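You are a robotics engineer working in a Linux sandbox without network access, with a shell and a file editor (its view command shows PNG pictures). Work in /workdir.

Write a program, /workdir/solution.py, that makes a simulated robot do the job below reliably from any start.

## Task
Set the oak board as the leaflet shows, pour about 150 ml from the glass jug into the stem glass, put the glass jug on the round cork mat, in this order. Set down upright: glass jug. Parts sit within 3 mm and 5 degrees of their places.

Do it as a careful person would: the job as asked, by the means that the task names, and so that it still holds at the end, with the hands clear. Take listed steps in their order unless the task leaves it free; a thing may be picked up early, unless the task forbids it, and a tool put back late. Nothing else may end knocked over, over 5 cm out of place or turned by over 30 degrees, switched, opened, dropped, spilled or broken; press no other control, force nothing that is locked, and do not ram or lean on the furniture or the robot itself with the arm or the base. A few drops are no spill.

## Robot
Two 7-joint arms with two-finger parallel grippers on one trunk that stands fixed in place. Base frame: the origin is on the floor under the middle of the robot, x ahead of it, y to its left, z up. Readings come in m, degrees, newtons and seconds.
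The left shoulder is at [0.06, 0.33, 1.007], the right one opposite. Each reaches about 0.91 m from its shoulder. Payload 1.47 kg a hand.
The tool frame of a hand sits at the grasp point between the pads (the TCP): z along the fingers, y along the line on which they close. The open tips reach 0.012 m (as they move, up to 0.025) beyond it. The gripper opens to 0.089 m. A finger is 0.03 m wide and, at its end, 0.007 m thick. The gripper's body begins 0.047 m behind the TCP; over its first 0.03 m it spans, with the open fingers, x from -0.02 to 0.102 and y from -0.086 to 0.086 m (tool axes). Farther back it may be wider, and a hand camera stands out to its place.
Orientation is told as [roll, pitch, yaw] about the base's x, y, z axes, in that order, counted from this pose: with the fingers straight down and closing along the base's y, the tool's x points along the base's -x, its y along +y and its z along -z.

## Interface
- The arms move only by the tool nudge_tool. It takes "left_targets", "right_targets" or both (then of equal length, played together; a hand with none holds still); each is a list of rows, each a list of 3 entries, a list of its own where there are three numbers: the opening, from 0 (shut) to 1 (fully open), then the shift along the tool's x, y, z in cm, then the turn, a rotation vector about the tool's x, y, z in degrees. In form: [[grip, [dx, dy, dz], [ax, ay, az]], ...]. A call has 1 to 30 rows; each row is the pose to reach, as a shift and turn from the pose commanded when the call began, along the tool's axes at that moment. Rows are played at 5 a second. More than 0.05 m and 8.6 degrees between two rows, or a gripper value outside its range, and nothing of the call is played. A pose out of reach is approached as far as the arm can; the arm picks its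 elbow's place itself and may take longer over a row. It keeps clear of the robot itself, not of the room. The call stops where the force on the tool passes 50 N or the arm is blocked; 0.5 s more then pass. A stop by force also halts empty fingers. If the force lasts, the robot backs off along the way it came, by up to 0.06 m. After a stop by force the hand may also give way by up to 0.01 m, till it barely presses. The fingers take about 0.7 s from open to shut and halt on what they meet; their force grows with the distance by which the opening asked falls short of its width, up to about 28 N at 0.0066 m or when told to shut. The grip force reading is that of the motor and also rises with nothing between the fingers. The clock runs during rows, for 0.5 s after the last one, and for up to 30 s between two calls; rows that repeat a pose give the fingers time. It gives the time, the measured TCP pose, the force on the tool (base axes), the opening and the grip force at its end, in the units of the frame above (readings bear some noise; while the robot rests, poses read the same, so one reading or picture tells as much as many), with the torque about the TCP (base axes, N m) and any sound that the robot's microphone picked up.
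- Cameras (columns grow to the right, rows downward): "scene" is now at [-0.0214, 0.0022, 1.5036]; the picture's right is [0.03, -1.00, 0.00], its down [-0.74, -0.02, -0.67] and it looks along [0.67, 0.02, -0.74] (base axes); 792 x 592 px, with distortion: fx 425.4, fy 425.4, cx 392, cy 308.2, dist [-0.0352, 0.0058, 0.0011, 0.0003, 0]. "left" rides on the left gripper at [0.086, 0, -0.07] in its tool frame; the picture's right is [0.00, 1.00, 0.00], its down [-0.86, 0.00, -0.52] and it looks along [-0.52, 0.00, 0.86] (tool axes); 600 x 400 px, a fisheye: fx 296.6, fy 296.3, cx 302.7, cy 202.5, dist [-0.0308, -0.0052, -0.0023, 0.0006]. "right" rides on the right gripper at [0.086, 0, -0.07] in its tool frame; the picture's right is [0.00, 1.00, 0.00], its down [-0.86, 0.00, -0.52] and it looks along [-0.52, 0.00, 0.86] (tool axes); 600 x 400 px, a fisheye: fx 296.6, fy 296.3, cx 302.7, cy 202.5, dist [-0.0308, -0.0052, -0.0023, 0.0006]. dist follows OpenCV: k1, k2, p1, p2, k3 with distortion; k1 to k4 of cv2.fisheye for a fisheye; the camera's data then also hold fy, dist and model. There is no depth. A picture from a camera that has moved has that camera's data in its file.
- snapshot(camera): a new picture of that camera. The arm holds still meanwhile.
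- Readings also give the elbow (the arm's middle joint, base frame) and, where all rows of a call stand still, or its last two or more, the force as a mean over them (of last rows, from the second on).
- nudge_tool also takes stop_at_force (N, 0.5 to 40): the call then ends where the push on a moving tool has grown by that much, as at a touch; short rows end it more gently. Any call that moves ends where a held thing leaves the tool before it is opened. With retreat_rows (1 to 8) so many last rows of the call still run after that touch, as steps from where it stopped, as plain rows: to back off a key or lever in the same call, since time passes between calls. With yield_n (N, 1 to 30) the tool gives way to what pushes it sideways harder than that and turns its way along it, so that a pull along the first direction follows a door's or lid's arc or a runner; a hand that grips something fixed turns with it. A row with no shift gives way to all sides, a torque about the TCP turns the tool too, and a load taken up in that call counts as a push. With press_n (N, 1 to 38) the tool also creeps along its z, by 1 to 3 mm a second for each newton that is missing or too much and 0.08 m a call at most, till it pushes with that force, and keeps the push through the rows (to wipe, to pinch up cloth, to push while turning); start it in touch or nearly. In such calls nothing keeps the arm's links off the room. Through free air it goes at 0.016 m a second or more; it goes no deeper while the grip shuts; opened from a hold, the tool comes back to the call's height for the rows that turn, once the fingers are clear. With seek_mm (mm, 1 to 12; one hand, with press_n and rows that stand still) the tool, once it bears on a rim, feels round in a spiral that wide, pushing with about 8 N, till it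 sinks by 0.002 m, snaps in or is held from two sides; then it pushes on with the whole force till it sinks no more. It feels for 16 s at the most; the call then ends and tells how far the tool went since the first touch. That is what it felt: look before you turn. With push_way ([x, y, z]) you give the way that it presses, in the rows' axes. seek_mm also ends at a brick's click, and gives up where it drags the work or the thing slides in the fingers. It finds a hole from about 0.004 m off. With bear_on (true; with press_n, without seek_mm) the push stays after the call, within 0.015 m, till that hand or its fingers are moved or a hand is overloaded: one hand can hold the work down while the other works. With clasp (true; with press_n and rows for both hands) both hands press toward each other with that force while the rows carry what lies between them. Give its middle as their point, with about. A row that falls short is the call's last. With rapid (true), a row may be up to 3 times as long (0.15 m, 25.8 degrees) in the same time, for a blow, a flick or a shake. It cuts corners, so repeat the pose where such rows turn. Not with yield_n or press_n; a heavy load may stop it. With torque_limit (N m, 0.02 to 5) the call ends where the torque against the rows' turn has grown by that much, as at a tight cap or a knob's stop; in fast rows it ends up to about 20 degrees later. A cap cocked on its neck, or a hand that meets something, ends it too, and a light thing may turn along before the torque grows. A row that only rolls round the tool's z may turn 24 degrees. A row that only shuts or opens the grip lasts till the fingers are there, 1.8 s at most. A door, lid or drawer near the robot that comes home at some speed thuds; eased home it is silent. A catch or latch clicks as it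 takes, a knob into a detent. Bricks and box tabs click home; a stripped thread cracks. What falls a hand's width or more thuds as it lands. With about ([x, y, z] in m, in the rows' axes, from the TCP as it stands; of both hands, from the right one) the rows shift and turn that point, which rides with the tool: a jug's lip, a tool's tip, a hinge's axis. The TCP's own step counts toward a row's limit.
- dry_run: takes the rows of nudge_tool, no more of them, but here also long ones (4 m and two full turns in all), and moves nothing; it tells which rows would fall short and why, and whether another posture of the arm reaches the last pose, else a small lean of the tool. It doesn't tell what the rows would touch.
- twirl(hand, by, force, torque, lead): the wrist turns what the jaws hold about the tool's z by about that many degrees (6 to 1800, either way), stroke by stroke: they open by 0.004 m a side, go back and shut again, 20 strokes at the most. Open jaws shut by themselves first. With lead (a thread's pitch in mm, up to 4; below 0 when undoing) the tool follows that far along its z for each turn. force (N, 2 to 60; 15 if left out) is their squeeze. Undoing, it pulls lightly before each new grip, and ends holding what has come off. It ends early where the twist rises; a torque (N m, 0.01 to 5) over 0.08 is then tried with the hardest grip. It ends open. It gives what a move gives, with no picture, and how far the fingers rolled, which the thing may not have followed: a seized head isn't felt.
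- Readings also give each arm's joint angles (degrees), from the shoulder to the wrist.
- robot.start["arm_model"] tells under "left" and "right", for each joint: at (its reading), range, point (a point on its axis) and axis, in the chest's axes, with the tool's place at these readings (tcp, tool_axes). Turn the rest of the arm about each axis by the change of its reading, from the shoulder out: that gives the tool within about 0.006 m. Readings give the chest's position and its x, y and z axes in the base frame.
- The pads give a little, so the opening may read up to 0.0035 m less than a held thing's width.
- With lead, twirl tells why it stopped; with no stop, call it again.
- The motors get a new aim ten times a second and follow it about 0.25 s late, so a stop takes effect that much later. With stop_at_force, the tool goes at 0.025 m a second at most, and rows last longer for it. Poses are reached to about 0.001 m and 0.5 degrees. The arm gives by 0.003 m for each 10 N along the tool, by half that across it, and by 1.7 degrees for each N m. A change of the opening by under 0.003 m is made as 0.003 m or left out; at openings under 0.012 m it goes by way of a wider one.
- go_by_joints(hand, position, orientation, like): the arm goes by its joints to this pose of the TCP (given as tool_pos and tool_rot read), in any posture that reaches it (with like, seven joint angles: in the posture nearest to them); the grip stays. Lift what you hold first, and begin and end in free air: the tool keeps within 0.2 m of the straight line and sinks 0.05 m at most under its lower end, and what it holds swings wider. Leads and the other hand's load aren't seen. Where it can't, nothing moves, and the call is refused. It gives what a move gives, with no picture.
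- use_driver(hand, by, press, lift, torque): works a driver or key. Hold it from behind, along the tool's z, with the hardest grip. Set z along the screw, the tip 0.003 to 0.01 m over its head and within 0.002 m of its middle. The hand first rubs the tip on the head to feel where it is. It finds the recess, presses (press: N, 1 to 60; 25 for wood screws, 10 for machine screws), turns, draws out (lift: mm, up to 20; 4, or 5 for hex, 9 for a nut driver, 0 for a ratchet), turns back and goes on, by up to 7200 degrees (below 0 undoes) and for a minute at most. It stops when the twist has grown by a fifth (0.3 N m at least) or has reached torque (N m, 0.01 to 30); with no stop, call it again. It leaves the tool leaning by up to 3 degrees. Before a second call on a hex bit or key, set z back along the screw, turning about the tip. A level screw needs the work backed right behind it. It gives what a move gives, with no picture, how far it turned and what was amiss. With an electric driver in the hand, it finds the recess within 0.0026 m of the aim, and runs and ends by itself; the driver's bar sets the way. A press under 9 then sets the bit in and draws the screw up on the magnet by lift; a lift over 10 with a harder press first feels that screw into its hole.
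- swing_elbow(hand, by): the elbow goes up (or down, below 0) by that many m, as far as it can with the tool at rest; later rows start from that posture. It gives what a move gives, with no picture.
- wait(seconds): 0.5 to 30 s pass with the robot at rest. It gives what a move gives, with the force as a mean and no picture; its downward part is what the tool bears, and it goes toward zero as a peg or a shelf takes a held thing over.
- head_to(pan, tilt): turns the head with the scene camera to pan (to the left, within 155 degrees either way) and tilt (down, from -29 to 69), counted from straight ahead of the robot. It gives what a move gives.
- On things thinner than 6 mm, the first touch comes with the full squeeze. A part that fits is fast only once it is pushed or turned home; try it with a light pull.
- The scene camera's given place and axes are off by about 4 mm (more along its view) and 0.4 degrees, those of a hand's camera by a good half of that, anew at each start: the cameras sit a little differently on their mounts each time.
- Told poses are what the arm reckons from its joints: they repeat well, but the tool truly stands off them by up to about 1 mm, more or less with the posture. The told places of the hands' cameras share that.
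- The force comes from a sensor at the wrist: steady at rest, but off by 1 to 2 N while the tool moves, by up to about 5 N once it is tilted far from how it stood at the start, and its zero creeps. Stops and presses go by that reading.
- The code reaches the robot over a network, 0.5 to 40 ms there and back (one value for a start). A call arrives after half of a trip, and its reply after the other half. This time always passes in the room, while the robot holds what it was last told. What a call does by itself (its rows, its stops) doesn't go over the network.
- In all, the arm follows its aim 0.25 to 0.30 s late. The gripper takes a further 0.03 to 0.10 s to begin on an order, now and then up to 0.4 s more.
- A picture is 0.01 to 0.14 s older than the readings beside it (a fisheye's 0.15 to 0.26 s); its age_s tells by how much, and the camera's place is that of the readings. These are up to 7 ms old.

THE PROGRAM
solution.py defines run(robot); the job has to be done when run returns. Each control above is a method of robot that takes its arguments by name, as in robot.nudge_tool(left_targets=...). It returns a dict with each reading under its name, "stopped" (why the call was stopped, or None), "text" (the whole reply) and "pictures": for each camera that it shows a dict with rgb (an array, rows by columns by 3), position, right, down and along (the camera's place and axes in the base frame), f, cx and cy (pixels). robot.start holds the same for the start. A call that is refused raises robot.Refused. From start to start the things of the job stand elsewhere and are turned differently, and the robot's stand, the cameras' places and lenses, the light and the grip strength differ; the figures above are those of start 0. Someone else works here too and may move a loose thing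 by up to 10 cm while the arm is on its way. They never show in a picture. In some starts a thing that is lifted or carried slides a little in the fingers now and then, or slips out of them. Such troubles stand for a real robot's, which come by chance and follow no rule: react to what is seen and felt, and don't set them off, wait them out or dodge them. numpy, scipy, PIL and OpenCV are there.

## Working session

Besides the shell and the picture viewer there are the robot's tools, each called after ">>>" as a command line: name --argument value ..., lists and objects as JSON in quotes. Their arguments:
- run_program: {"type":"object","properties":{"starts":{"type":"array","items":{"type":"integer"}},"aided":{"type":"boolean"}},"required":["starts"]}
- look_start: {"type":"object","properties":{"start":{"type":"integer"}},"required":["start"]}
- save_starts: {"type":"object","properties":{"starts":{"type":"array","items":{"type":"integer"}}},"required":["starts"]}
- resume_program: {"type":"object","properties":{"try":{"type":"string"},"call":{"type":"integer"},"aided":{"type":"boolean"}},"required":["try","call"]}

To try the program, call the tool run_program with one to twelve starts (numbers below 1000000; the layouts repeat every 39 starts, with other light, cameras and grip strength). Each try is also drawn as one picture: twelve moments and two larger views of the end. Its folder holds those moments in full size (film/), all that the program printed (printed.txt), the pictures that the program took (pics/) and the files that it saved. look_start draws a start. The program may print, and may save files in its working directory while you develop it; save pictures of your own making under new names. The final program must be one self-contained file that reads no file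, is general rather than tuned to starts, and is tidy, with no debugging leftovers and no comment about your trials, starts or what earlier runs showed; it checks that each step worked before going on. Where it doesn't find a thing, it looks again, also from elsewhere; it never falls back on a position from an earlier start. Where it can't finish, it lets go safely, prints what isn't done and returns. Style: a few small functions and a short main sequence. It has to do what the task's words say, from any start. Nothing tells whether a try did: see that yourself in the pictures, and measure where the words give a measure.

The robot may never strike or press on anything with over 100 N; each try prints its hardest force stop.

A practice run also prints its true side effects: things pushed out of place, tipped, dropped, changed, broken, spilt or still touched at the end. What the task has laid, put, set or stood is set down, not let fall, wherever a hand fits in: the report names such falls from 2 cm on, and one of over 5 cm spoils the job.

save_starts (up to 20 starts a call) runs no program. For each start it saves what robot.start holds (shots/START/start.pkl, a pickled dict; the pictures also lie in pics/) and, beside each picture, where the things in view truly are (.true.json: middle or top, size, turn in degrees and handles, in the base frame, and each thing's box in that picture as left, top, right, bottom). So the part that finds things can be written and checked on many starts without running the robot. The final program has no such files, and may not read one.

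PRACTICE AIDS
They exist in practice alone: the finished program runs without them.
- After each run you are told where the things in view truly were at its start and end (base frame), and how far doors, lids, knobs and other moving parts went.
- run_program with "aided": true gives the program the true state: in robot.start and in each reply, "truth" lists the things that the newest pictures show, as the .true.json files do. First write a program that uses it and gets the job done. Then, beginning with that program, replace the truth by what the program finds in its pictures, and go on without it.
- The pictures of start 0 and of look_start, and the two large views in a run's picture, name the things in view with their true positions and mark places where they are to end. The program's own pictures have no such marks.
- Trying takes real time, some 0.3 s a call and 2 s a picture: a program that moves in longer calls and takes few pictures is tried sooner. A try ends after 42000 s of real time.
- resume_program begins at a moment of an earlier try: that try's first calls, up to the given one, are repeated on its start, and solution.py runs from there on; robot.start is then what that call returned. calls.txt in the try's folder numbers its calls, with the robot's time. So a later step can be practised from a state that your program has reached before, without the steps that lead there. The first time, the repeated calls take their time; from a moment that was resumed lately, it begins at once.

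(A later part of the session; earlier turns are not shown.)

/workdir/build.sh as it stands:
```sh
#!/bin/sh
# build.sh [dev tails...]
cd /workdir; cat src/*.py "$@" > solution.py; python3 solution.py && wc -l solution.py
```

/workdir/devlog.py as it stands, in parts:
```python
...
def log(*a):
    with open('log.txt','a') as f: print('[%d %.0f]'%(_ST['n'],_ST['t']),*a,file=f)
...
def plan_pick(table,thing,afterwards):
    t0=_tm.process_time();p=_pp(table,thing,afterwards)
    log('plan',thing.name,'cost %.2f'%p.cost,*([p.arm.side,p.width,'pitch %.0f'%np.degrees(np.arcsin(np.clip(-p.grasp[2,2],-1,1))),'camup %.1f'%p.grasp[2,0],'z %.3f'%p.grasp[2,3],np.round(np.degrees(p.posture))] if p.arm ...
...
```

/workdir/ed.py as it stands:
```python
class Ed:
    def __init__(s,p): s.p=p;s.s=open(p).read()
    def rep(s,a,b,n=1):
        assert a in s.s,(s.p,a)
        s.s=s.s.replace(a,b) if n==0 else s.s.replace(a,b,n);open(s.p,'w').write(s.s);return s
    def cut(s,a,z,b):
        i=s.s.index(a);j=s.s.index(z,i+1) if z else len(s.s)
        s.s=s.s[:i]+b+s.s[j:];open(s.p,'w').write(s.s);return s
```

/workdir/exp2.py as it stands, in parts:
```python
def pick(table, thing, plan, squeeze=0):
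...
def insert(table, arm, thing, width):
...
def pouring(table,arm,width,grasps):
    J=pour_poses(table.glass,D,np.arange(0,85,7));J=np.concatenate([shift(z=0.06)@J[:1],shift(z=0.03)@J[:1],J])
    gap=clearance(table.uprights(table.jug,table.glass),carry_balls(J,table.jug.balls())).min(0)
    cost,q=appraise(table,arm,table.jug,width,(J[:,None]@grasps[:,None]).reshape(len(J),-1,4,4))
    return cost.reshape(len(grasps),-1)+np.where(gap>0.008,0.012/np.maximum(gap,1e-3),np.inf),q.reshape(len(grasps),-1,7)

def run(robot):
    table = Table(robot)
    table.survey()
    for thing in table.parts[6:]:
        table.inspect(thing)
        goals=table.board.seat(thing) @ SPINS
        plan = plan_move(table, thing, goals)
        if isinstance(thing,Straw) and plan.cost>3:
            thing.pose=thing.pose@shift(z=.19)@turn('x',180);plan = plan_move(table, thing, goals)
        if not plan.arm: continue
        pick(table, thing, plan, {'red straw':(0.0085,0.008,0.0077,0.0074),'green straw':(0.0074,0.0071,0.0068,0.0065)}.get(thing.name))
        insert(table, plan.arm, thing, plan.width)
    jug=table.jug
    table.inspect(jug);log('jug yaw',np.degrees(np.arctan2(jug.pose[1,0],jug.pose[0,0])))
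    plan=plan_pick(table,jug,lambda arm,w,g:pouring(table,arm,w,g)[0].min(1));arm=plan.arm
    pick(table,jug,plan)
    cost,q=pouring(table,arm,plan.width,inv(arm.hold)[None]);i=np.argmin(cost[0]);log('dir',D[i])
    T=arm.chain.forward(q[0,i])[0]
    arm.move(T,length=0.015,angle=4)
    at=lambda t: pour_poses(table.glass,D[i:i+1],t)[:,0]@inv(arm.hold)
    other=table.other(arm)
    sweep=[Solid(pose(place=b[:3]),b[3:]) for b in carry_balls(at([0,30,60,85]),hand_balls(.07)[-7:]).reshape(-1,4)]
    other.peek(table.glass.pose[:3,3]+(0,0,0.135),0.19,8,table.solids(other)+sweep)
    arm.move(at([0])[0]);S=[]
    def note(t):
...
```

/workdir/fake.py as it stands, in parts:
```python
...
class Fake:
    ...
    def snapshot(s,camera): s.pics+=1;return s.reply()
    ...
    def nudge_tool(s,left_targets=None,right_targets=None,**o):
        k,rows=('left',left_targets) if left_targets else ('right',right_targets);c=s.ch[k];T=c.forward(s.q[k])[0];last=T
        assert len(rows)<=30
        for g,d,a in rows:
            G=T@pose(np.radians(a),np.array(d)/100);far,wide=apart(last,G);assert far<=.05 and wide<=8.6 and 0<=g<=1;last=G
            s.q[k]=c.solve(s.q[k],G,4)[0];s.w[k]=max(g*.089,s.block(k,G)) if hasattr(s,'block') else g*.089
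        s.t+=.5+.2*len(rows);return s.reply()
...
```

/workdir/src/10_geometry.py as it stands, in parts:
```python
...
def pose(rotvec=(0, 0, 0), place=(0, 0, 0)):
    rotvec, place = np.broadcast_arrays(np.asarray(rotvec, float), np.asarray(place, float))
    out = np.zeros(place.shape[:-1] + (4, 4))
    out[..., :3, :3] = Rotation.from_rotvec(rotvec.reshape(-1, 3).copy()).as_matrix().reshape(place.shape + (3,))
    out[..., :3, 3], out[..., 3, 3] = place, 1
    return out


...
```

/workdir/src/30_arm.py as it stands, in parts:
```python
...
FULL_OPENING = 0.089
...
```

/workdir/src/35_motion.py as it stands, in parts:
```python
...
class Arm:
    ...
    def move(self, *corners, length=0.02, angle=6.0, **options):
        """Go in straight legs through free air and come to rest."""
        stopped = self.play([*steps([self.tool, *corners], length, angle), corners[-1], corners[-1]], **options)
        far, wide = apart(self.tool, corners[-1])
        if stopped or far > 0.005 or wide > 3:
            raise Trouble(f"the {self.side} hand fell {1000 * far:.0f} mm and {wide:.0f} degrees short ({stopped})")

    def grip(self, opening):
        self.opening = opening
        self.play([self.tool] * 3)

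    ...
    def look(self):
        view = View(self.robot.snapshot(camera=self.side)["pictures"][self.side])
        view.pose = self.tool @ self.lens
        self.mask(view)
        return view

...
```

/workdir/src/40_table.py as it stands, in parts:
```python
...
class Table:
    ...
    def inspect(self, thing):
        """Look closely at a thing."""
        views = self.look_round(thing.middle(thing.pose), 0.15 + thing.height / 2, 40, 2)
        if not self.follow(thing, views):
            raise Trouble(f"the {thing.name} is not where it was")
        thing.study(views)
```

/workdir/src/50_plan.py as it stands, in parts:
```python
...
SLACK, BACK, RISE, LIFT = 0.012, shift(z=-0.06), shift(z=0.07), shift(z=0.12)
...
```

>>> run_program --starts '[10]' --aided true

```text
start 10: the program crashed; ended at 77 s after 47 calls; force stops 0; side effects: none; picture: runs/011_start10/film.png
truly, at the start (base frame, m): oak board middle [0.642, -0.036, 0.752], turned -89.0 degrees; stem glass middle [0.713, 0.386, 0.833], turned 3.0 degrees; jar of sesame seeds middle [0.594, -0.41, 0.79], turned 103.0 degrees; jar of hemp seeds middle [0.339, -0.477, 0.76], turned 98.0 degrees; jar of chia seeds middle [0.597, -0.288, 0.79], turned 116.0 degrees; covered dish of goji berries middle [0.524, -0.309, 0.77], turned -69.0 degrees; garnish strawberry middle [0.618, -0.465, 0.761], turned -89.0 degrees; wooden seed scoop middle [0.436, -0.373, 0.762], turned 94.0 degrees; red paper straw middle [0.663, 0.221, 0.759], turned 93.0 degrees; green paper straw middle [0.661, 0.261, 0.759], turned 93.0 degrees; glass jug middle [0.579, 0.378, 0.808], turned 93.0 degrees; round cork mat top [0.441, 0.014, 0.748], turned -99.0 degrees
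truly, at the end (base frame, m): oak board middle [0.642, -0.036, 0.752], turned -89.0 degrees; stem glass middle [0.718, 0.386, 0.833], turned 5.0 degrees; jar of sesame seeds middle [0.594, -0.41, 0.79], turned 103.0 degrees; jar of hemp seeds middle [0.339, -0.477, 0.76], turned 98.0 degrees; jar of chia seeds middle [0.597, -0.288, 0.79], turned 116.0 degrees; covered dish of goji berries middle [0.524, -0.309, 0.77], turned -69.0 degrees; garnish strawberry middle [0.618, -0.465, 0.761], turned -89.0 degrees; wooden seed scoop middle [0.436, -0.373, 0.762], turned 94.0 degrees; red paper straw middle [0.663, 0.221, 0.759], turned 93.0 degrees; green paper straw middle [0.661, 0.261, 0.759], turned 93.0 degrees; glass jug middle [0.579, 0.378, 0.808], turned 93.0 degrees; round cork mat top [0.441, 0.014, 0.748], turned -99.0 degrees; dark grey board middle [0.657, 0.322, 0.749], turned 3.0 degrees; dark grey board middle [0.528, -0.393, 0.749], turned -85.0 degrees
Traceback (most recent call last):
  File "solution.py", line 1109, in run
    try: _run(_Proxy(robot))
         ~~~~^^^^^^^^^^^^^^^
  File "solution.py", line 1027, in run
    pick(table, thing, plan, {'red straw':(0.0085,0.008,0.0077,0.0074),'green straw':(0.0074,0.0071,0.0068,0.0065)}.get(thing.name))
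    ~~~~^^^^^^^^^^^^^^^^^^^^^^^^^^^^^^^^^^^^^^^^^^^^^^^^^^^^^^^^^^^^^^^^^^^^^^^^^^^^^^^^^^^^^^^^^^^^^^^^^^^^^^^^^^^^^^^^^^^^^^^^^^^^
  File "solution.py", line 973, in pick
    arm.move(LIFT @ arm.tool); log('lifted', arm.width, arm.force)
    ~~~~~~~~^^^^^^^^^^^^^^^^^
  File "solution.py", line 473, in move
    raise Trouble(f"the {self.side} hand fell {1000 * far:.0f} mm and {wide:.0f} degrees short ({stopped})")
<run_path>.Trouble: the left hand fell 1 mm and 0 degrees short (stopped in row 7 (left hand): the held thing left the tool; the commanded pose is now the measured one)
```

```bash
cd /workdir && cat runs/011_start10/log.txt | cut -c1-420; tail -12 runs/011_start10/calls.txt | cut -c1-200
```

```text
[6 7] find board True score 0.47 share 0.75 err [ 0.5  1.3 -0.2] tilt 0.0/0 0.5s
[29 36] find left mat True score 0.79 share 0.59 err [-0.   0.8 -5. ] tilt 0.0/0 0.7s
[29 36] find right mat True score 0.79 share 0.57 err [ 0.6  1.1 -5. ] tilt 0.0/0 0.6s
[29 36] find leaflet True score 0.73 share 0.81 err [ -95.5    1.5 -132.7] tilt 0.0/0 1.5s
[29 36] find cork mat True score 0.72 share 0.36 err [ 5.7 -3.9 -0.1] tilt 0.0/0 0.6s
[29 36] find jug True score 0.53 share 0.64 err [19.8  2.  -0.9] tilt 0.9/0 0.5s
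[29 36] find sesame jar True score 0.47 share 0.51 err [0.6 1.1 0.8] tilt 0.6/0 1.3s
[29 36] find hemp jar True score 0.72 share 0.38 err [-2.5 -0.2 -2.1] tilt 88.6/90 1.4s
[29 36] find chia jar True score 0.54 share 0.53 err [1.  0.4 1. ] tilt 1.5/0 1.5s
[29 36] find goji dish True score 0.83 share 0.63 err [ 0.4 -0.1 -0.8] tilt 0.8/0 1.0s
[29 36] find strawberry True score 0.56 share 0.62 err [-1.   4.1 -2.9] tilt 49.1/0 1.2s
[29 36] find scoop True score 0.85 share 0.76 err [-1.1 -0.5 -2.2] tilt 94.5/95 1.8s
[29 36] find glass True score 0.50 share 0.59 err [-0.1  0.3  0.5] tilt 0.1/0 0.6s
[29 36] find red straw True score 0.75 share 0.57 err [ 0.4  0.5 -0.7] tilt 90.5/90 1.9s
[29 36] find green straw True score 0.68 share 0.42 err [-0.1  0.8 -0.7] tilt 90.5/90 1.9s
[38 63] follow glass True score 0.41 share 0.54 err [-0.   0.2 -0.1] tilt 0.2/0 0.1s
[38 63] plan glass cost 1.21 left 0.069 pitch 75 camup 0.3 z 0.133 [-2. 20. -4. 88.  2. 57. -2.] 0.3s
[44 71] pre 0.44954366971618576 [ 1.23  0.29 -1.78] err [0.7 0.1 1.9] tilt 0.1/0
[45 74]   nudge_tool {'stop_at_force': 5} None |  
[45 74] at grasp [-0.53 -0.07 -0.77] [-0.23 -0.05  0.25]
[46 76] grip 0.0677 23.1 [-0.34 -0.01  0.57]
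[47 77]   nudge_tool {} stopped in row 7 (left hand): the held thing left the tool; the commanded pose is now the measured one |  
[47 77] Traceback (most recent call last):
  File "solution.py", line 1109, in run
    try: _run(_Proxy(robot))
         ~~~~^^^^^^^^^^^^^^^
  File "solution.py", line 1027, in run
    pick(table, thing, plan, {'red straw':(0.0085,0.008,0.0077,0.0074),'green straw':(0.0074,0.0071,0.0068,0.0065)}.get(thing.name))
    ~~~~^^^^^^^^^^^^^^^^^^^^^^^^^^^^^^^^^^^^^^^^^^^^^^^^^^^^^^^^^^^^^^^^^^^^^^^^^^^^^^^^^^^^^^^^^^^^^^^^^^^^^^^^^^^^^^^^^^^^^^^^^^^^
  File "solution.py", line 973, in pick
    arm.move(LIFT @ arm.tool); log('lifted', arm.width, arm.force)
    ~~~~~~~~^^^^^^^^^^^^^^^^^
  File "solution.py", line 473, in move
    raise Trouble(f"the {self.side} hand fell {1000 * far:.0f} mm and {wide:.0f} degrees short ({stopped})")
<run_path>.Trouble: the left hand fell 1 mm and 0 degrees short (stopped in row 7 (left hand): the held thing left the tool; the commanded pose is now the measured one)

36 62.0 s go_by_joints
37 63.0 s wait
38 63.0 s snapshot
39 64.8 s nudge_tool
40 66.6 s go_by_joints
41 68.0 s go_by_joints
42 69.0 s wait
43 70.8 s nudge_tool
44 70.8 s snapshot
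45 74.3 s nudge_tool
46 75.6 s nudge_tool
47 77.4 s nudge_tool
```

View /workdir/runs/011_start10/film.png

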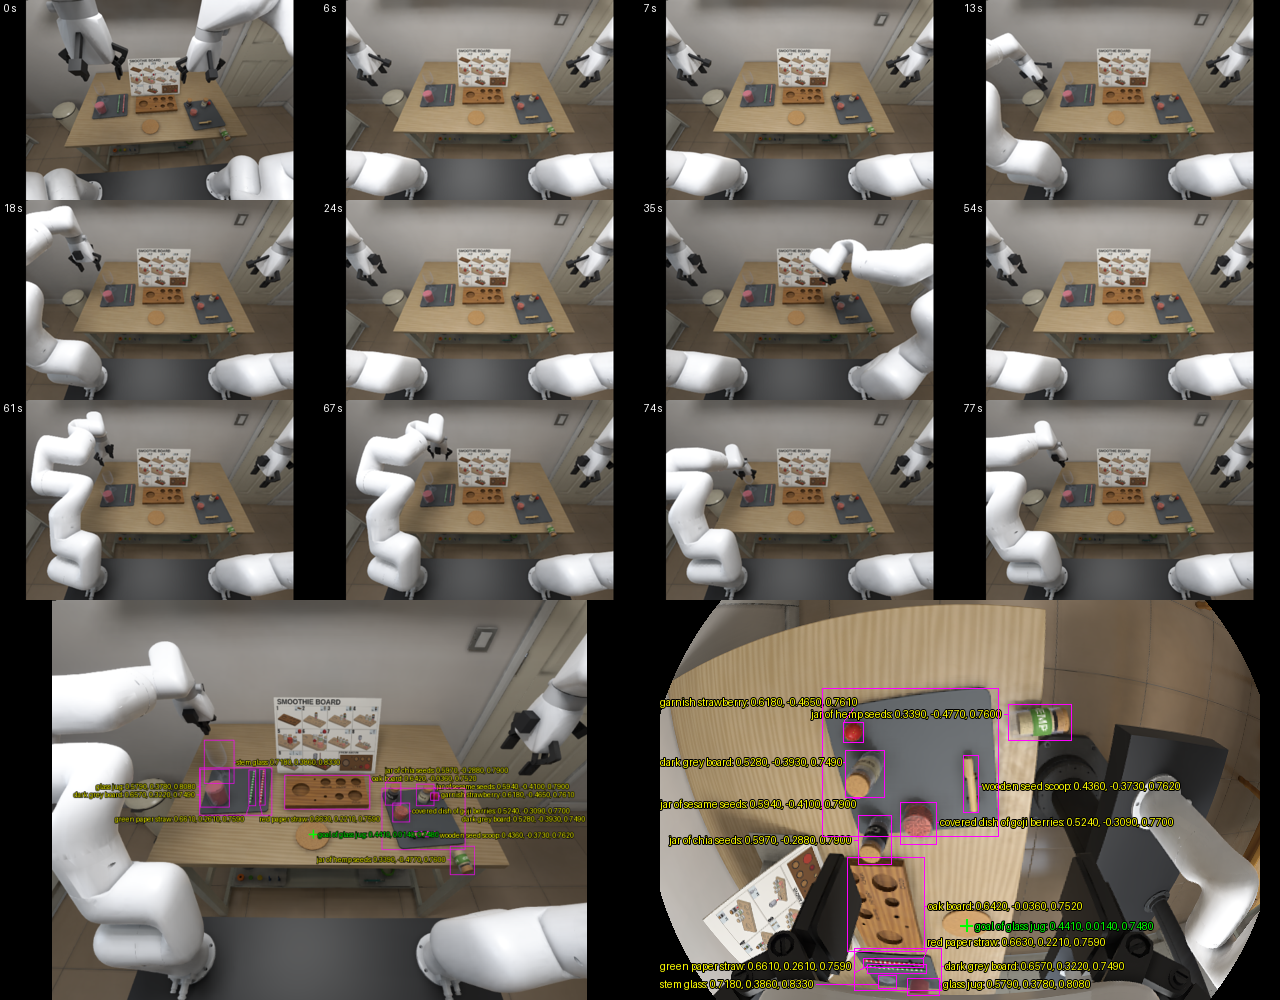

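```bash
cd /workdir && ls runs/011_start10/film runs/011_start10/pics | tail -40; python3 -c "
from PIL import Image
import glob
fs=sorted(glob.glob('runs/011_start10/film/*'))
print([(f,Image.open(f).size) for f in fs][-4:])
"
```

```text
00_0s.png
01_6s.png
02_7s.png
03_13s.png
04_18s.png
05_24s.png
06_35s.png
07_54s.png
08_61s.png
09_67s.png
10_74s.png
11_77s.png

runs/011_start10/pics:
000_left.json
000_left.png
000_right.json
000_right.png
000_scene.json
000_scene.png
007_scene.json
007_scene.png
010_left.json
010_left.png
015_left.json
015_left.png
020_left.json
020_left.png
026_right.json
026_right.png
030_right.json
030_right.png
035_right.json
035_right.png
041_left.json
041_left.png
046_left.json
046_left.png
053_left.json
053_left.png
[('runs/011_start10/film/08_61s.png', (640, 400)), ('runs/011_start10/film/09_67s.png', (640, 400)), ('runs/011_start10/film/10_74s.png', (640, 400)), ('runs/011_start10/film/11_77s.png', (640, 400))]
```

```bash
cd /workdir && cp solution.py sol_exp2.py && cat > solution.py <<'E'
import numpy as np
from scipy.spatial.transform import Rotation as R
def run(robot):
    r=robot.start
    print([k for k in r if 'left' not in k and 'right' not in k])
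    M=(R.from_euler('xyz',r['left_tool_rot'],degrees=True)*R.from_euler('y',180,degrees=True)).as_matrix()
    up=M.T@[0,0,1.]
    for d in (0.3,0.3,0.4,0.5,0.5,0.5,1,1,1):
        r=robot.nudge_tool(left_targets=[[0,list(up*d),[0,0,0]]]*4)
        print(r['time'],r['left_tool_pos'][2],r['left_width'],r['left_finger_force'],r.get('left_mean force'),r['stopped'],r.get('sound'))
    robot.snapshot(camera='left')
E
```

```text
(no output)
```

>>> resume_program --try "011_start10" --call 46

```text
start 10: the program ran to its end; ended at 88 s after 10 calls; force stops 0; side effects: serve glass is still touched; picture: runs/012_start10/film.png
truly, at the start (base frame, m): oak board middle [0.642, -0.036, 0.752], turned -89.0 degrees; stem glass middle [0.713, 0.386, 0.833], turned 3.0 degrees; jar of sesame seeds middle [0.594, -0.41, 0.79], turned 103.0 degrees; jar of hemp seeds middle [0.339, -0.477, 0.76], turned 98.0 degrees; jar of chia seeds middle [0.597, -0.288, 0.79], turned 116.0 degrees; covered dish of goji berries middle [0.524, -0.309, 0.77], turned -69.0 degrees; garnish strawberry middle [0.618, -0.465, 0.761], turned -89.0 degrees; wooden seed scoop middle [0.436, -0.373, 0.762], turned 94.0 degrees; red paper straw middle [0.663, 0.221, 0.759], turned 93.0 degrees; green paper straw middle [0.661, 0.261, 0.759], turned 93.0 degrees; glass jug middle [0.579, 0.378, 0.808], turned 93.0 degrees; round cork mat top [0.441, 0.014, 0.748], turned -99.0 degrees
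truly, at the end (base frame, m): oak board middle [0.642, -0.036, 0.752], turned -89.0 degrees; stem glass middle [0.712, 0.386, 0.872], turned 3.0 degrees; jar of sesame seeds middle [0.594, -0.41, 0.79], turned 103.0 degrees; jar of hemp seeds middle [0.339, -0.477, 0.76], turned 98.0 degrees; jar of chia seeds middle [0.597, -0.288, 0.79], turned 116.0 degrees; covered dish of goji berries middle [0.524, -0.309, 0.77], turned -69.0 degrees; garnish strawberry middle [0.618, -0.465, 0.761], turned -89.0 degrees; wooden seed scoop middle [0.436, -0.373, 0.762], turned 94.0 degrees; red paper straw middle [0.663, 0.221, 0.759], turned 93.0 degrees; green paper straw middle [0.661, 0.261, 0.759], turned 93.0 degrees; glass jug middle [0.579, 0.378, 0.808], turned 93.0 degrees; round cork mat top [0.441, 0.014, 0.748], turned -99.0 degrees; dark grey board middle [0.657, 0.322, 0.749], turned 3.0 degrees; dark grey board middle [0.528, -0.393, 0.749], turned -85.0 degrees
['stopped', 'text', 'time', 'chest position', 'chest axes', 'head pan, tilt', 'pictures', 'arm_model']
77.0 0.8835 0.0677 23.1 [-0.2, -0.11, -1.09] None None
78.4 0.8885 0.0673 21.6 [-0.28, -0.07, 0.37] None None
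79.8 0.8913 0.0673 21.6 [-0.38, -0.26, -1.51] None None
81.1 0.8973 0.0662 19.6 [-0.4, 0.08, -0.03] None None
82.5 0.9008 0.0662 19.9 [-0.37, -0.28, -1.64] None None
83.9 0.9059 0.0662 20.1 [-0.47, -0.13, -1.25] None None
85.3 0.916 0.0662 19.7 [-0.29, -0.05, -1.22] None None
86.6 0.9261 0.0662 20.1 [-0.14, -0.22, -1.12] None None
88.0 0.9359 0.0662 19.9 [-0.39, -0.5, -1.4] None None
```

```bash
cd /workdir && python3 - <<'E'
from ed import Ed
e=Ed('exp2.py')
e.rep("""    for thing in table.parts[6:]:
        table.inspect(thing)""","""    for thing in table.parts[6:]:
      for attempt in range(3):
        table.inspect(thing)""")
e.rep("""        pick(table, thing, plan, {'red straw':(0.0085,0.008,0.0077,0.0074),'green straw':(0.0074,0.0071,0.0068,0.0065)}.get(thing.name))
        insert(table, plan.arm, thing, plan.width)
""","""        try:
            pick(table, thing, plan, {'red straw':(0.0085,0.008,0.0077,0.0074),'green straw':(0.0074,0.0071,0.0068,0.0065)}.get(thing.name))
            insert(table, plan.arm, thing, plan.width);break
        except Trouble as e:
            log('TROUBLE',e);plan.arm.held=None;plan.arm.look();plan.arm.move(RISE@plan.arm.tool);plan.arm.grip(FULL_OPENING)
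""")
e.rep("""    table.inspect(jug);log('jug yaw',np.degrees(np.arctan2(jug.pose[1,0],jug.pose[0,0])))
    plan=plan_pick(table,jug,lambda arm,w,g:pouring(table,arm,w,g)[0].min(1));arm=plan.arm
    pick(table,jug,plan)
""","""    for attempt in range(3):
        table.inspect(jug);log('jug yaw',np.degrees(np.arctan2(jug.pose[1,0],jug.pose[0,0])))
        plan=plan_pick(table,jug,lambda arm,w,g:pouring(table,arm,w,g)[0].min(1));arm=plan.arm
        try: pick(table,jug,plan);break
        except Trouble as e:
            log('TROUBLE',e);plan.arm.held=None;plan.arm.look();plan.arm.move(RISE@plan.arm.tool);plan.arm.grip(FULL_OPENING)
""")
E
./build.sh exp2.py devlog.py && python3 -c "import solution" && echo ok
```

```text
1118 solution.py
ok
```

>>> run_program --starts '[10,15]' --aided true

```text
start 10: the program ran to its end; ended at 356 s after 222 calls; force stops 0; side effects: serve jug is still touched; picture: runs/013_start10/film.png
truly, at the start (base frame, m): oak board middle [0.642, -0.036, 0.752], turned -89.0 degrees; stem glass middle [0.713, 0.386, 0.833], turned 3.0 degrees; jar of sesame seeds middle [0.594, -0.41, 0.79], turned 103.0 degrees; jar of hemp seeds middle [0.339, -0.477, 0.76], turned 98.0 degrees; jar of chia seeds middle [0.597, -0.288, 0.79], turned 116.0 degrees; covered dish of goji berries middle [0.524, -0.309, 0.77], turned -69.0 degrees; garnish strawberry middle [0.618, -0.465, 0.761], turned -89.0 degrees; wooden seed scoop middle [0.436, -0.373, 0.762], turned 94.0 degrees; red paper straw middle [0.663, 0.221, 0.759], turned 93.0 degrees; green paper straw middle [0.661, 0.261, 0.759], turned 93.0 degrees; glass jug middle [0.579, 0.378, 0.808], turned 93.0 degrees; round cork mat top [0.441, 0.014,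 0.748], turned -99.0 degrees
truly, at the end (base frame, m): oak board middle [0.642, -0.036, 0.752], turned -89.0 degrees; stem glass middle [0.64, 0.064, 0.835], turned 96.0 degrees; jar of sesame seeds middle [0.594, -0.41, 0.79], turned 103.0 degrees; jar of hemp seeds middle [0.339, -0.477, 0.76], turned 98.0 degrees; jar of chia seeds middle [0.597, -0.288, 0.79], turned 116.0 degrees; covered dish of goji berries middle [0.524, -0.309, 0.77], turned -69.0 degrees; garnish strawberry middle [0.618, -0.465, 0.761], turned -89.0 degrees; wooden seed scoop middle [0.436, -0.373, 0.762], turned 94.0 degrees; red paper straw middle [0.663, 0.222, 0.759], turned 93.0 degrees; green paper straw middle [0.66, 0.261, 0.759], turned 94.0 degrees; glass jug middle [0.621, 0.141, 0.909], turned 106.0 degrees; round cork mat top [0.441, 0.014, 0.748], turned -99.0 degrees; round cork mat middle [0.441, 0.014, 0.744], turned -99.0 degrees; dark grey board middle [0.657, 0.322, 0.749], turned 3.0 degrees; serving leaflet middle [0.85, -0.04, 0.873], turned -90.0 degrees

start 15: the program crashed; ended at 298 s after 184 calls; force stops 0; side effects: none; picture: runs/013_start15/film.png
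truly, at the start (base frame, m): oak board middle [0.569, 0.011, 0.752], turned -87.0 degrees; stem glass middle [0.469, 0.448, 0.833], turned 53.0 degrees; jar of sesame seeds middle [0.525, -0.335, 0.79], turned 147.0 degrees; jar of hemp seeds middle [0.535, -0.263, 0.79], turned -73.0 degrees; jar of chia seeds middle [0.393, -0.388, 0.79], turned 32.0 degrees; covered dish of goji berries middle [0.447, -0.275, 0.77], turned -115.0 degrees; garnish strawberry middle [0.409, -0.179, 0.761], turned 92.0 degrees; wooden seed scoop middle [0.375, -0.268, 0.762], turned 90.0 degrees; red paper straw middle [0.561, 0.303, 0.759], turned 143.0 degrees; green paper straw middle [0.529, 0.327, 0.759], turned 143.0 degrees; glass jug middle [0.388, 0.341, 0.808], turned 143.0 degrees; round cork mat top [0.388, 0.014, 0.748], turned -75.0 degrees
truly, at the end (base frame, m): oak board middle [0.563, 0.013, 0.752], turned -86.0 degrees; stem glass middle [0.554, 0.113, 0.835], turned 54.0 degrees; jar of sesame seeds middle [0.525, -0.335, 0.79], turned 147.0 degrees; jar of hemp seeds middle [0.535, -0.263, 0.79], turned -73.0 degrees; jar of chia seeds middle [0.393, -0.388, 0.79], turned 32.0 degrees; covered dish of goji berries middle [0.447, -0.275, 0.77], turned -115.0 degrees; garnish strawberry middle [0.409, -0.179, 0.761], turned 92.0 degrees; wooden seed scoop middle [0.375, -0.268, 0.762], turned 90.0 degrees; red paper straw middle [0.561, 0.303, 0.759], turned 143.0 degrees; green paper straw middle [0.529, 0.327, 0.759], turned 143.0 degrees; glass jug middle [0.396, 0.346, 0.808], turned 143.0 degrees; round cork mat top [0.388, 0.014, 0.748], turned -75.0 degrees; dark grey board middle [0.48, 0.364, 0.749], turned 53.0 degrees; round cork mat middle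 [0.388, 0.014, 0.744], turned -75.0 degrees; serving leaflet middle [0.779, -0.003, 0.873], turned -90.0 degrees; dark grey board middle [0.465, -0.294, 0.749], turned -88.0 degrees
Traceback (most recent call last):
  File "solution.py", line 1116, in run
    try: _run(_Proxy(robot))
         ~~~~^^^^^^^^^^^^^^^
  File "solution.py", line 1042, in run
    arm.move(T,length=0.015,angle=4)
    ~~~~~~~~^^^^^^^^^^^^^^^^^^^^^^^^
  File "solution.py", line 470, in move
    stopped = self.play([*steps([self.tool, *corners], length, angle), corners[-1], corners[-1]], **options)
  File "solution.py", line 464, in play
    stopped = self.read(self.robot.nudge_tool(**{f"{self.side}_targets": rows}, **options))
                        ~~~~~~~~~~~~~~~~~~~~~^^^^^^^^^^^^^^^^^^^^^^^^^^^^^^^^^^^^^^^^^^^^^
  File "solution.py", line 1075, in g
    try: r=f(**k)
           ~^^^^^
Refused: row 1 steps farther than a row can; nothing moved
```

```bash
cd /workdir && tail -n +16 runs/013_start10/log.txt | cut -c1-330
```

```text
[38 66] follow glass True score 0.41 share 0.57 err [ 0.1 -0.   0.3] tilt 0.1/0 0.1s
[38 66] plan glass cost 1.82 left 0.01 pitch 15 camup 1.0 z 0.045 [ -30.   68.   -6.   49.   72.  104. -123.] 0.1s
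[44 77] pre 0.5926362015894201 [ 0.86 -0.02 -1.13] err [-0.1  1.1  1.4] tilt 0.2/0
[45 80]   nudge_tool {'stop_at_force': 5} None |  
[45 80] at grasp [ 0.09 -0.32 -0.02] [-0.41 -0.33  0.08]
[46 82] grip 0.01 22.7 [-0.22 -0.31  0.09]
[47 84] lifted 0.01 [-0.42 -0.59 -1.24]
[47 84] place cost 0.9208708655790516
[48 84] REFUSED go_by_joints it found no way there; nothing moved
[54 96] hold [ 0.2  -0.54 -0.56] [-0.01  0.12 -0.16] 0.56 err [-0.7  0.6  1. ] tilt 0.2/0
[54 96] board [-0.17 -0.46  0.19] [ 0.   -0.01  0.22] 0.94
[56 97] hold [ 0.21  0.09 -0.26] [-0.02 -0.13 -0.04] 0.60 err [-0.7  0.2  0.9] tilt 0.2/0
[56 97] board [ 0.35  0.15 -0.02] [ 0.   -0.    0.05] 0.94
[57 98] hover off [ 0.05 -0.34  0.02] [-0.03 -0.21 -1.24]
[58 102]   nudge_tool {'stop_at_force': 3} stopped in row 15 (left hand): the force on the tool changed by as much as was asked; the commanded pose now lies on the row's line, as far along as the tool got |  
[59 103] down 13.480172097008026 [ 0.25 -0.23  1.74] 0.01
[60 103] hold [ 0.18  0.02 -0.31] [-0.01 -0.12 -0.02] 0.66 err [-1.5 -0.2  1.3] tilt 0.2/0
[63 107] after 0.6036024188942452 err [-0.7 -0.1  0.9] tilt 0.4/0 err [-0.6 -0.3  0.6] tilt 0.0/0
[73 123] follow red straw True score 0.68 share 0.61 err [-0.2  0.6 -0.3] tilt 89.9/90 0.1s
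[73 123] plan red straw cost 1.51 left 0.008 pitch 10 camup 1.0 z 0.114 [ 17.  51. -18.  52.  15.  89.   7.] 0.1s
[78 130] pre 0.653907197007928 [-1.75 -0.37  2.67] err [-2.4  0.7 -3.2] tilt 90.2/90
[79 133]   nudge_tool {'stop_at_force': 5} None |  
[79 133] at grasp [-0.    0.64 -0.64] [-0.42 -0.32  0.  ]
[80 134] grip 0.0085 0.0078 0.7 [-0.45 -0.16  0.16]
[81 136] grip 0.008 0.0078 0.1 [-0.39 -0.17  0.18]
[82 137] grip 0.0077 0.0078 0.0 [-0.41 -0.19  0.15]
[83 138] grip 0.0074 0.0078 0.6 [-0.43 -0.19  0.13]
[84 140] lifted 0.0078 [-0.63 -0.37  0.09]
[84 140] place cost 0.6898583008806878
[89 149] hold [0.04 0.   0.03] [-0.    0.   -0.01] 0.00 err [  33.8 -212.6  141. ] tilt 0.0/90
[89 149] board [ 0.46  0.27 -0.  ] [-0.    0.   -0.04] 0.61
[91 150] hold [ 0.09 -0.04  0.11] [-0.    0.32 -0.02] 0.01 err [  34.9 -213.1  108.5] tilt 0.3/90
[91 150] board [-0.01  0.16 -0.03] [ 0.   -0.    0.01] 0.76
[92 151] hover off [-0.69  0.16 -0.32] [ 0.25 -0.33 -0.03]
[93 155]   nudge_tool {'stop_at_force': 3} None |  
[94 156] down 22.920490129391236 [-0.07 -0.14  0.13] 0.0078
[95 156] hold [-0.01  0.02  0.05] [0.01 0.17 0.06] 0.02 err [  34.7 -213.    77.6] tilt 0.4/90
[98 160] after 0.01318328733762215 err [  34.  -212.3   48.4] tilt 0.9/90 err [  34.3 -213.3   86.5] tilt 0.0/90
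[108 177] follow green straw True score 0.69 share 0.53 err [-0.3  0.7 -0.6] tilt 90.0/90 0.1s
[108 177] plan green straw cost 1.30 left 0.008 pitch 10 camup 1.0 z 0.114 [ 15.  48. -19.  56.  15.  87.   3.] 0.2s
[113 184] pre 0.5429843256501871 [-1.84 -0.49  1.87] err [-2.4  0.6 -2.3] tilt 90.1/90
[114 187]   nudge_tool {'stop_at_force': 5} None |  
[114 187] at grasp [ 0.49  0.03 -0.07] [-0.37 -0.78  0.06]
[115 188] grip 0.0074 0.0081 0.2 [-0.36 -0.77  0.1 ]
[116 190] grip 0.0071 0.0081 0.1 [-0.32 -0.77  0.08]
[117 191] grip 0.0068 0.0081 0.0 [-0.3  -0.75  0.08]
[118 192] grip 0.0065 0.0081 0.1 [-0.33 -0.74  0.08]
[119 194] lifted 0.0081 [-0.49 -0.53  0.19]
[119 194] place cost 0.6784823901835004
[124 202] hold [ 0.07 -0.55  0.01] [ 0.03  0.   -0.1 ] 0.01 err [ -74.5 -254.5  140.2] tilt 0.1/90
[124 202] board [-0.16 -0.09  0.  ] [ 0.   -0.    0.02] 0.91
[126 203] hold [-0.07 -0.42 -0.02] [ 0.02  0.31 -0.1 ] 0.01 err [ -74.9 -255.4  108.4] tilt 0.3/90
[126 203] board [ 0.27 -0.27  0.06] [ 0.   -0.   -0.07] 0.94
[127 204] hover off [0.06 0.99 0.38] [-0.34 -0.61  0.19]
[128 209]   nudge_tool {'stop_at_force': 3} None |  
[129 210] down 23.716638051406335 [ 0.12  0.08 -0.06] 0.0081
[130 210] hold [-0.02 -0.01 -0.02] [ 0.01 -0.22  0.03] 0.01 err [ -75.1 -255.4   76.9] tilt 0.1/90
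[133 214] after 0.023695830972917168 err [ -72.8 -254.6   87.6] tilt 1.0/90 err [ -74.9 -255.2   86.6] tilt 0.0/90
[143 229] follow jug True score 0.49 share 0.71 err [19.4  0.9 -1.4] tilt 0.2/0 0.0s
[143 229] jug yaw -102.80573519343703
[143 229] plan jug cost 1.59 left 0.073 pitch 45 camup -0.7 z 0.090 [-22.  37.  -6.  75.  39.  98.  49.] 3.1s
[148 239] pre 0.6534946431698638 [-0.15 -0.5  -1.12] err [19.4  2.5 -0.5] tilt 0.9/0
[149 242]   nudge_tool {'stop_at_force': 5} None |  
[149 242] at grasp [ 0.01 -0.51  0.81] [-0.74 -0.17 -0.13]
[150 244] grip 0.0744 23.4 [-0.39 -0.58  0.14]
[151 246] lifted 0.0744 [-0.6  -0.7  -4.48]
[151 246] dir 270
[158 262] tilt 0 0.1 [-0.53 -0.91 -4.5 ] [0.07, -0.11, 0.05] 0.0744
[159 264] tilt 0 0.1 [-0.54 -0.91 -4.53] [0.06, -0.09, 0.03] 0.0744
[161 276] tilt 0 0.1 [-0.46 -0.94 -4.52] [0.05, -0.08, 0.02] 0.0744
[163 276] [{'name': 'stem glass', 'centre': [0.64, 0.064, 0.835], 'size': [0.069, 0.069, 0.17], 'yaw': 96.0, 'tilt': 0, 'foot_top_z': [0.75, 0.92]}, {'name': 'glass jug', 'centre': [0.62, 0.153, 0.908], 'size': [0.076, 0.113, 0.12], 'yaw': 106.0, 'tilt': 0, 'foot_top_z': [0.847, 0.968]}]
[165 282] tilt 20 20.1 [-0.57 -0.71 -4.58] [0.03, -0.1, 0.03] 0.0744
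[166 284] tilt 20 20.1 [-0.56 -0.71 -4.58] [0.06, -0.09, 0.04] 0.0744
[167 285] tilt 20 20.1 [-0.55 -0.74 -4.57] [0.05, -0.09, 0.03] 0.0744
[170 288] [{'name': 'stem glass', 'centre': [0.64, 0.064, 0.835], 'size': [0.069, 0.069, 0.17], 'yaw': 96.0, 'tilt': 0, 'foot_top_z': [0.75, 0.92]}, {'name': 'glass jug', 'centre': [0.62, 0.137, 0.929], 'size': [0.076, 0.113, 0.12], 'yaw': 108.0, 'tilt': 26, 'foot_top_z': [0.852, 1.006]}]
[171 290] tilt 30 29.8 [-0.18 -0.67 -4.81] [0.03, -0.01, 0.0] 0.0744
[172 291] tilt 30 29.8 [-0.16 -0.66 -4.84] [0.01, -0.05, 0.02] 0.0744
[173 293] tilt 30 29.8 [-0.16 -0.66 -4.83] [0.0, -0.02, 0.01] 0.0744
[175 296] tilt 35 35.2 [-0.35 -0.77 -4.5 ] [0.07, -0.07, 0.03] 0.0744
[176 297] tilt 35 35.2 [-0.36 -0.76 -4.48] [0.05, -0.08, 0.03] 0.0744
[177 299] tilt 35 35.2 [-0.39 -0.73 -4.48] [0.06, -0.07, 0.03] 0.0744
[179 302] tilt 40 39.9 [-0.55 -0.27 -4.47] [-0.03, -0.09, 0.02] 0.0744
[180 304] tilt 40 39.9 [-0.58 -0.27 -4.51] [-0.03, -0.07, 0.02] 0.0744
[181 305] tilt 40 39.9 [-0.57 -0.28 -4.53] [-0.02, -0.1, 0.03] 0.0744
[184 307] [{'name': 'stem glass', 'centre': [0.64, 0.064, 0.835], 'size': [0.069, 0.069, 0.17], 'yaw': 96.0, 'tilt': 0, 'foot_top_z': [0.75, 0.92]}, {'name': 'glass jug', 'centre': [0.622, 0.13, 0.924], 'size': [0.076, 0.113, 0.12], 'yaw': 107.0, 'tilt': 23, 'foot_top_z': [0.847, 1.0]}]
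[185 308] tilt 44 44.0 [-0.52 -0.25 -4.65] [0.0, -0.07, 0.02] 0.0744
[186 310] tilt 44 44.1 [-0.52 -0.29 -4.67] [0.02, -0.08, 0.02] 0.0744
[187 312] tilt 44 44.1 [-0.5  -0.32 -4.65] [0.02, -0.08, 0.02] 0.0744
[190 313] [{'name': 'stem glass', 'centre': [0.64, 0.064, 0.835], 'size': [0.069, 0.069, 0.17], 'yaw': 96.0, 'tilt': 0, 'foot_top_z': [0.75, 0.92]}, {'name': 'glass jug', 'centre': [0.621, 0.128, 0.924], 'size': [0.076, 0.113, 0.12], 'yaw': 107.0, 'tilt': 22, 'foot_top_z': [0.848, 1.0]}]
[191 315] tilt 48 47.7 [-0.5  -0.57 -4.73] [0.09, -0.06, 0.03] 0.0744
[192 316] tilt 48 47.7 [-0.51 -0.58 -4.75] [0.07, -0.07, 0.03] 0.0744
[193 318] tilt 48 47.7 [-0.52 -0.58 -4.74] [0.07, -0.07, 0.02] 0.0744
[195 321] tilt 52 52.3 [-0.55 -0.64 -4.56] [0.08, -0.06, 0.03] 0.0744
[196 322] tilt 52 52.3 [-0.58 -0.61 -4.54] [0.06, -0.1, 0.02] 0.0744
[197 324] tilt 52 52.3 [-0.61 -0.58 -4.53] [0.07, -0.07, 0.03] 0.0744
[200 325] [{'name': 'stem glass', 'centre': [0.64, 0.064, 0.835], 'size': [0.069, 0.069, 0.17], 'yaw': 96.0, 'tilt': 0, 'foot_top_z': [0.75, 0.92]}, {'name': 'glass jug', 'centre': [0.621, 0.127, 0.927], 'size': [0.076, 0.113, 0.12], 'yaw': 108.0, 'tilt': 26, 'foot_top_z': [0.849, 1.006]}]
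[201 327] tilt 56 55.9 [-0.47 -0.58 -4.66] [0.07, -0.07, 0.02] 0.0744
[202 328] tilt 56 55.9 [-0.44 -0.57 -4.63] [0.06, -0.05, 0.03] 0.0744
[203 330] tilt 56 55.9 [-0.44 -0.57 -4.64] [0.06, -0.06, 0.03] 0.0744
[205 333] tilt 60 60.0 [-0.56 -0.67 -4.56] [0.06, -0.09, 0.02] 0.0744
[206 334] tilt 60 60.0 [-0.55 -0.65 -4.58] [0.07, -0.07, 0.03] 0.0744
[207 336] tilt 60 60.0 [-0.52 -0.68 -4.59] [0.09, -0.07, 0.03] 0.0744
[210 337] [{'name': 'stem glass', 'centre': [0.64, 0.064, 0.835], 'size': [0.069, 0.069, 0.17], 'yaw': 96.0, 'tilt': 0, 'foot_top_z': [0.75, 0.92]}, {'name': 'glass jug', 'centre': [0.621, 0.125, 0.929], 'size': [0.076, 0.113, 0.12], 'yaw': 107.0, 'tilt': 28, 'foot_top_z': [0.851, 1.008]}]
[211 339] tilt 63 62.6 [-0.36 -0.28 -4.47] [0.05, -0.03, 0.03] 0.0744
[212 340] tilt 63 62.7 [-0.33 -0.22 -4.44] [0.02, -0.03, 0.02] 0.0744
[213 342] tilt 63 62.6 [-0.34 -0.22 -4.41] [0.03, -0.04, 0.02] 0.0744
[215 349] tilt 63 62.7 [-0.34 -0.25 -4.3 ] [0.04, -0.05, 0.02] 0.0744
[217 349] [{'name': 'stem glass', 'centre': [0.64, 0.064, 0.835], 'size': [0.069, 0.069, 0.17], 'yaw': 96.0, 'tilt': 0, 'foot_top_z': [0.75, 0.92]}, {'name': 'glass jug', 'centre': [0.621, 0.124, 0.929], 'size': [0.076, 0.113, 0.12], 'yaw': 107.0, 'tilt': 27, 'foot_top_z': [0.851, 1.008]}]
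[219 354] tilt 0 0.4 [-0.54 -0.95 -4.18] [0.18, -0.09, 0.05] 0.0744
[220 356] tilt 0 0.4 [-0.55 -0.96 -4.13] [0.16, -0.09, 0.05] 0.0744
[222 356] [{'name': 'stem glass', 'centre': [0.64, 0.064, 0.835], 'size': [0.069, 0.069, 0.17], 'yaw': 96.0, 'tilt': 0, 'foot_top_z': [0.75, 0.92]}, {'name': 'glass jug', 'centre': [0.621, 0.141, 0.909], 'size': [0.076, 0.113, 0.12], 'yaw': 106.0, 'tilt': 15, 'foot_top_z': [0.839, 0.98]}]
```

```bash
cd /workdir && tail -n +16 runs/013_start15/log.txt | cut -c1-300 | head -110
```

```text
[36 57] follow glass True score 0.41 share 0.61 err [0.4 1.4 1.2] tilt 0.3/0 0.1s
[36 57] plan glass cost 1.29 left 0.01 pitch 15 camup 1.0 z 0.045 [ -47.   61.   10.   60.   32.  124. -143.] 0.1s
[41 64] pre 0.7092408546300879 [ 0.16  1.27 -0.27] err [-0.3  2.1  1.4] tilt 0.3/0
[42 67]   nudge_tool {'stop_at_force': 5} None |  
[42 67] at grasp [ 0.41  0.07 -0.52] [-1.62  1.21  0.41]
[43 68] grip 0.0104 27.7 [-1.68  1.18  0.77]
[44 71] lifted 0.0104 [-1.64  1.13 -0.73]
[44 71] place cost 0.6606599539799992
[48 75] hold [ 0.34  0.01 -0.12] [ 0.03 -0.13  0.12] 0.80 err [0.4 1.8 1.5] tilt 0.5/0
[48 75] board [ 1.12 -1.13 -0.08] [-0.   -0.   -0.08] 0.91
[50 77] hold [ 0.16 -0.04 -0.22] [ 0.01 -0.15  0.04] 0.78 err [-0.1  1.2  1.6] tilt 0.2/0
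[50 77] board [ 0.11  0.26 -0.04] [-0.01 -0.02  0.08] 0.91
[51 78] hover off [-0.19  0.55 -0.69] [-1.54  1.23 -0.98]
[52 79]   nudge_tool {'stop_at_force': 3} stopped in row 5 (left hand): the force on the tool changed by as much as was asked; the commanded pose now lies on the row's line, as far along as the tool got |  
[53 80] down -0.5138782324007884 [ 0.02 -0.12  0.73] 0.0104
[54 96]   nudge_tool {'press_n': 6, 'seek_mm': 4, 'push_way': [np.float64(-0.9668233886044594), np.float64(-0.008469349672953375), np.float64(0.25530531793033195)]} None |  
[55 98] seek 13.186121767599147 [-9.89  2.95] [ 2.43 -1.89  6.59] 0.0104
[56 98] hold [-0.03  0.03 -0.  ] [-0.01 -0.22 -0.02] 0.82 err [0.9 1.6 1.5] tilt 0.1/0
[59 102] after 0.29985432440830584 err [9.  1.2 3.7] tilt 0.3/0 err [10.7 -1.3  0.7] tilt 0.0/0
[68 115] follow red straw True score 0.67 share 0.59 err [ 0.1 -0.3 -0.1] tilt 89.7/90 0.1s
[68 115] plan red straw cost 1.42 left 0.008 pitch 20 camup 0.9 z 0.118 [ 23.   1. -10. 129. -26.  44. -96.] 0.2s
[73 122] pre 0.5599334532059939 [-2.09 -1.03  1.86] err [ 2.3  1.2 -1.5] tilt 89.9/90
[74 125]   nudge_tool {'stop_at_force': 5} None |  
[74 125] at grasp [-0.47 -0.23 -0.07] [0.28 0.13 0.22]
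[75 126] grip 0.0085 0.0076 0.0 [0.27 0.09 0.27]
[76 128] grip 0.008 0.0076 0.1 [0.29 0.07 0.28]
[77 129] grip 0.0077 0.0076 0.1 [0.27 0.07 0.27]
[78 130] grip 0.0074 0.0076 0.1 [0.29 0.06 0.26]
[79 132] lifted 0.0076 [0.31 0.19 0.35]
[79 132] place cost 0.6626939474451518
[84 142] hold [ 0.07 -0.09  0.03] [ 0.   -0.11 -0.02] 0.00 err [  61.6 -244.4  139.8] tilt 0.1/90
[84 142] board [-1.73 -5.79  0.04] [ 0.   -0.    0.94] 0.84
[86 143] hold [-0.05  0.08 -0.07] [-0.   -0.31  0.01] 0.01 err [  56.  -242.   109.5] tilt 0.3/90
[86 143] board [ 0.03 -0.18 -0.06] [ 0.   -0.    0.22] 0.83
[87 145] hover off [-0.19 -0.71 -0.34] [0.14 0.71 0.43]
[88 148]   nudge_tool {'stop_at_force': 3} None |  
[89 150] down 23.840234372965675 [ 0.14 -0.18  0.07] 0.0076
[90 150] hold [0.08 0.38 0.13] [-0.09  0.56 -0.15] 0.02 err [  55.1 -241.7   77. ] tilt 0.3/90
[93 154] after 0.008200397075002653 err [  55.7 -242.6  109.1] tilt 0.2/90 err [  55.1 -242.2   86.7] tilt 0.0/90
[103 171] follow green straw True score 0.56 share 0.39 err [ 0.8  2.  -0.9] tilt 90.1/90 0.1s
[103 171] plan green straw cost 1.23 left 0.008 pitch 60 camup -0.5 z 0.106 [ -25.   59.    8.   54.   27.  117. -143.] 0.4s
[109 181] pre 0.6513786865491484 [-14.84   0.85 -24.01] err [17.5 24.8 -1.7] tilt 90.0/90
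[110 184]   nudge_tool {'stop_at_force': 5} None |  
[110 184] at grasp [-0.41 -0.52  0.24] [-0.86  0.78  0.29]
[111 186] grip 0.0074 0.0084 0.0 [-0.93  0.79  0.39]
[112 187] grip 0.0071 0.0084 0.0 [-0.94  0.79  0.37]
[113 188] grip 0.0068 0.0084 0.0 [-0.96  0.79  0.35]
[114 189] grip 0.0065 0.0084 0.1 [-0.92  0.78  0.36]
[115 192] lifted 0.0084 [-0.94  0.79  0.46]
[115 192] place cost 0.6099696180361628
[120 199] hold [ 0.57 -0.34  0.35] [ 0.06  0.88 -0.01] 0.01 err [ -24.5 -273.7  139.5] tilt 0.9/90
[120 199] board [0.45 1.62 0.  ] [ 0.01 -0.01  0.68] 0.93
[122 200] hold [0.23 0.33 0.16] [-0.06  0.41  0.01] 0.01 err [ -23.6 -274.5  108.4] tilt 0.3/90
[122 200] board [ 0.23 -0.44 -0.2 ] [ 0.01 -0.01  0.04] 0.89
[123 201] hover off [ 0.34  0.09 -0.04] [0.75 0.   0.07]
[124 205]   nudge_tool {'stop_at_force': 3} None |  
[125 206] down 23.63727844173724 [-0.15  0.16  0.13] 0.0084
[126 206] hold [ 0.12 -0.09  0.04] [ 0.03  0.31 -0.01] 0.01 err [ -24.2 -274.8   76.7] tilt 0.2/90
[129 210] after 0.021240421673561872 err [ -22.6 -274.2  104.4] tilt 0.0/90 err [ -23.9 -274.8   86.5] tilt 0.0/90
[138 222] follow jug True score 0.60 share 0.56 err [11.3 16.6 -0.8] tilt 0.8/0 0.0s
[138 222] jug yaw 53.53901189250107
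[138 222] plan jug cost 1.80 left 0.073 pitch 45 camup -0.7 z 0.090 [ 31. -36.  -1. 160. -51.  65. -66.] 2.6s
[144 233] pre 0.7755620820148535 [-0.35 -1.27 -2.27] err [11.7 14.2  1. ] tilt 0.3/0
[145 237]   nudge_tool {'stop_at_force': 5} stopped in row 13 (left hand): the force on the tool changed by as much as was asked; the commanded pose now lies on the row's line, as far along as the tool got |  
[145 237] TROUBLE the left hand fell 7 mm and 0 degrees short (stopped in row 13 (left hand): the force on the tool changed by as much as was asked; the commanded pose now lies on the row's line, as far along as the tool got)
[155 248] follow jug True score 0.58 share 0.53 err [11.9 17.3 -1.1] tilt 1.0/0 0.0s
[155 248] jug yaw 55.513925938374996
[155 248] plan jug cost 1.71 left 0.073 pitch 45 camup -0.7 z 0.090 [ 31. -30.  -1. 155. -49.  67. -62.] 2.9s
[161 258] pre 0.7032278281268746 [-0.51 -1.44 -2.4 ] err [12.3 14.7  1. ] tilt 0.2/0
[162 262]   nudge_tool {'stop_at_force': 5} stopped in row 13 (left hand): the force on the tool changed by as much as was asked; the commanded pose now lies on the row's line, as far along as the tool got |  
[162 262] TROUBLE the left hand fell 7 mm and 0 degrees short (stopped in row 13 (left hand): the force on the tool changed by as much as was asked; the commanded pose now lies on the row's line, as far along as the tool got)
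[172 273] follow jug True score 0.58 share 0.57 err [11.7 16.9 -2.1] tilt 1.2/0 0.0s
[172 273] jug yaw 63.56304285393033
[172 273] plan jug cost 1.62 left 0.073 pitch 45 camup -0.7 z 0.090 [ 31. -28.  -1. 154. -49.  68. -59.] 3.2s
[178 285] pre 0.6792493556767948 [-0.22 -0.57 -4.34] err [12.  13.9  1.2] tilt 0.8/0
[179 288]   nudge_tool {'stop_at_force': 5} stopped in row 13 (left hand): the force on the tool changed by as much as was asked; the commanded pose now lies on the row's line, as far along as the tool got |  
[179 288] TROUBLE the left hand fell 7 mm and 0 degrees short (stopped in row 13 (left hand): the force on the tool changed by as much as was asked; the commanded pose now lies on the row's line, as far along as the tool got)
[182 291] dir 255
[183 298]   nudge_tool {} None |  
[184 298] REFUSED nudge_tool row 1 steps farther than a row can; nothing moved
[184 298] Traceback (most recent call last):
  File "solution.py", line 1116, in run
    try: _run(_Proxy(robot))
         ~~~~^^^^^^^^^^^^^^^
  File "solution.py", line 1042, in run
    arm.move(T,length=0.015,angle=4)
    ~~~~~~~~^^^^^^^^^^^^^^^^^^^^^^^^
  File "solution.py", line 470, in move
    stopped = self.play([*steps([self.tool, *corners], length, angle), corners[-1], corners[-1]], **options)
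  File "solution.py", line 464, in play
    stopped = self.read(self.robot.nudge_tool(**{f"{self.side}_targets": rows}, **options))
                        ~~~~~~~~~~~~~~~~~~~~~^^^^^^^^^^^^^^^^^^^^^^^^^^^^^^^^^^^^^^^^^^^^^
  File "solution.py", line 1075, in g
    try: r=f(**k)
           ~^^^^^
    return self._answer()
           ~~~~~~~~~~~~^^
Refused: row 1 steps farther than a row can; nothing moved
```

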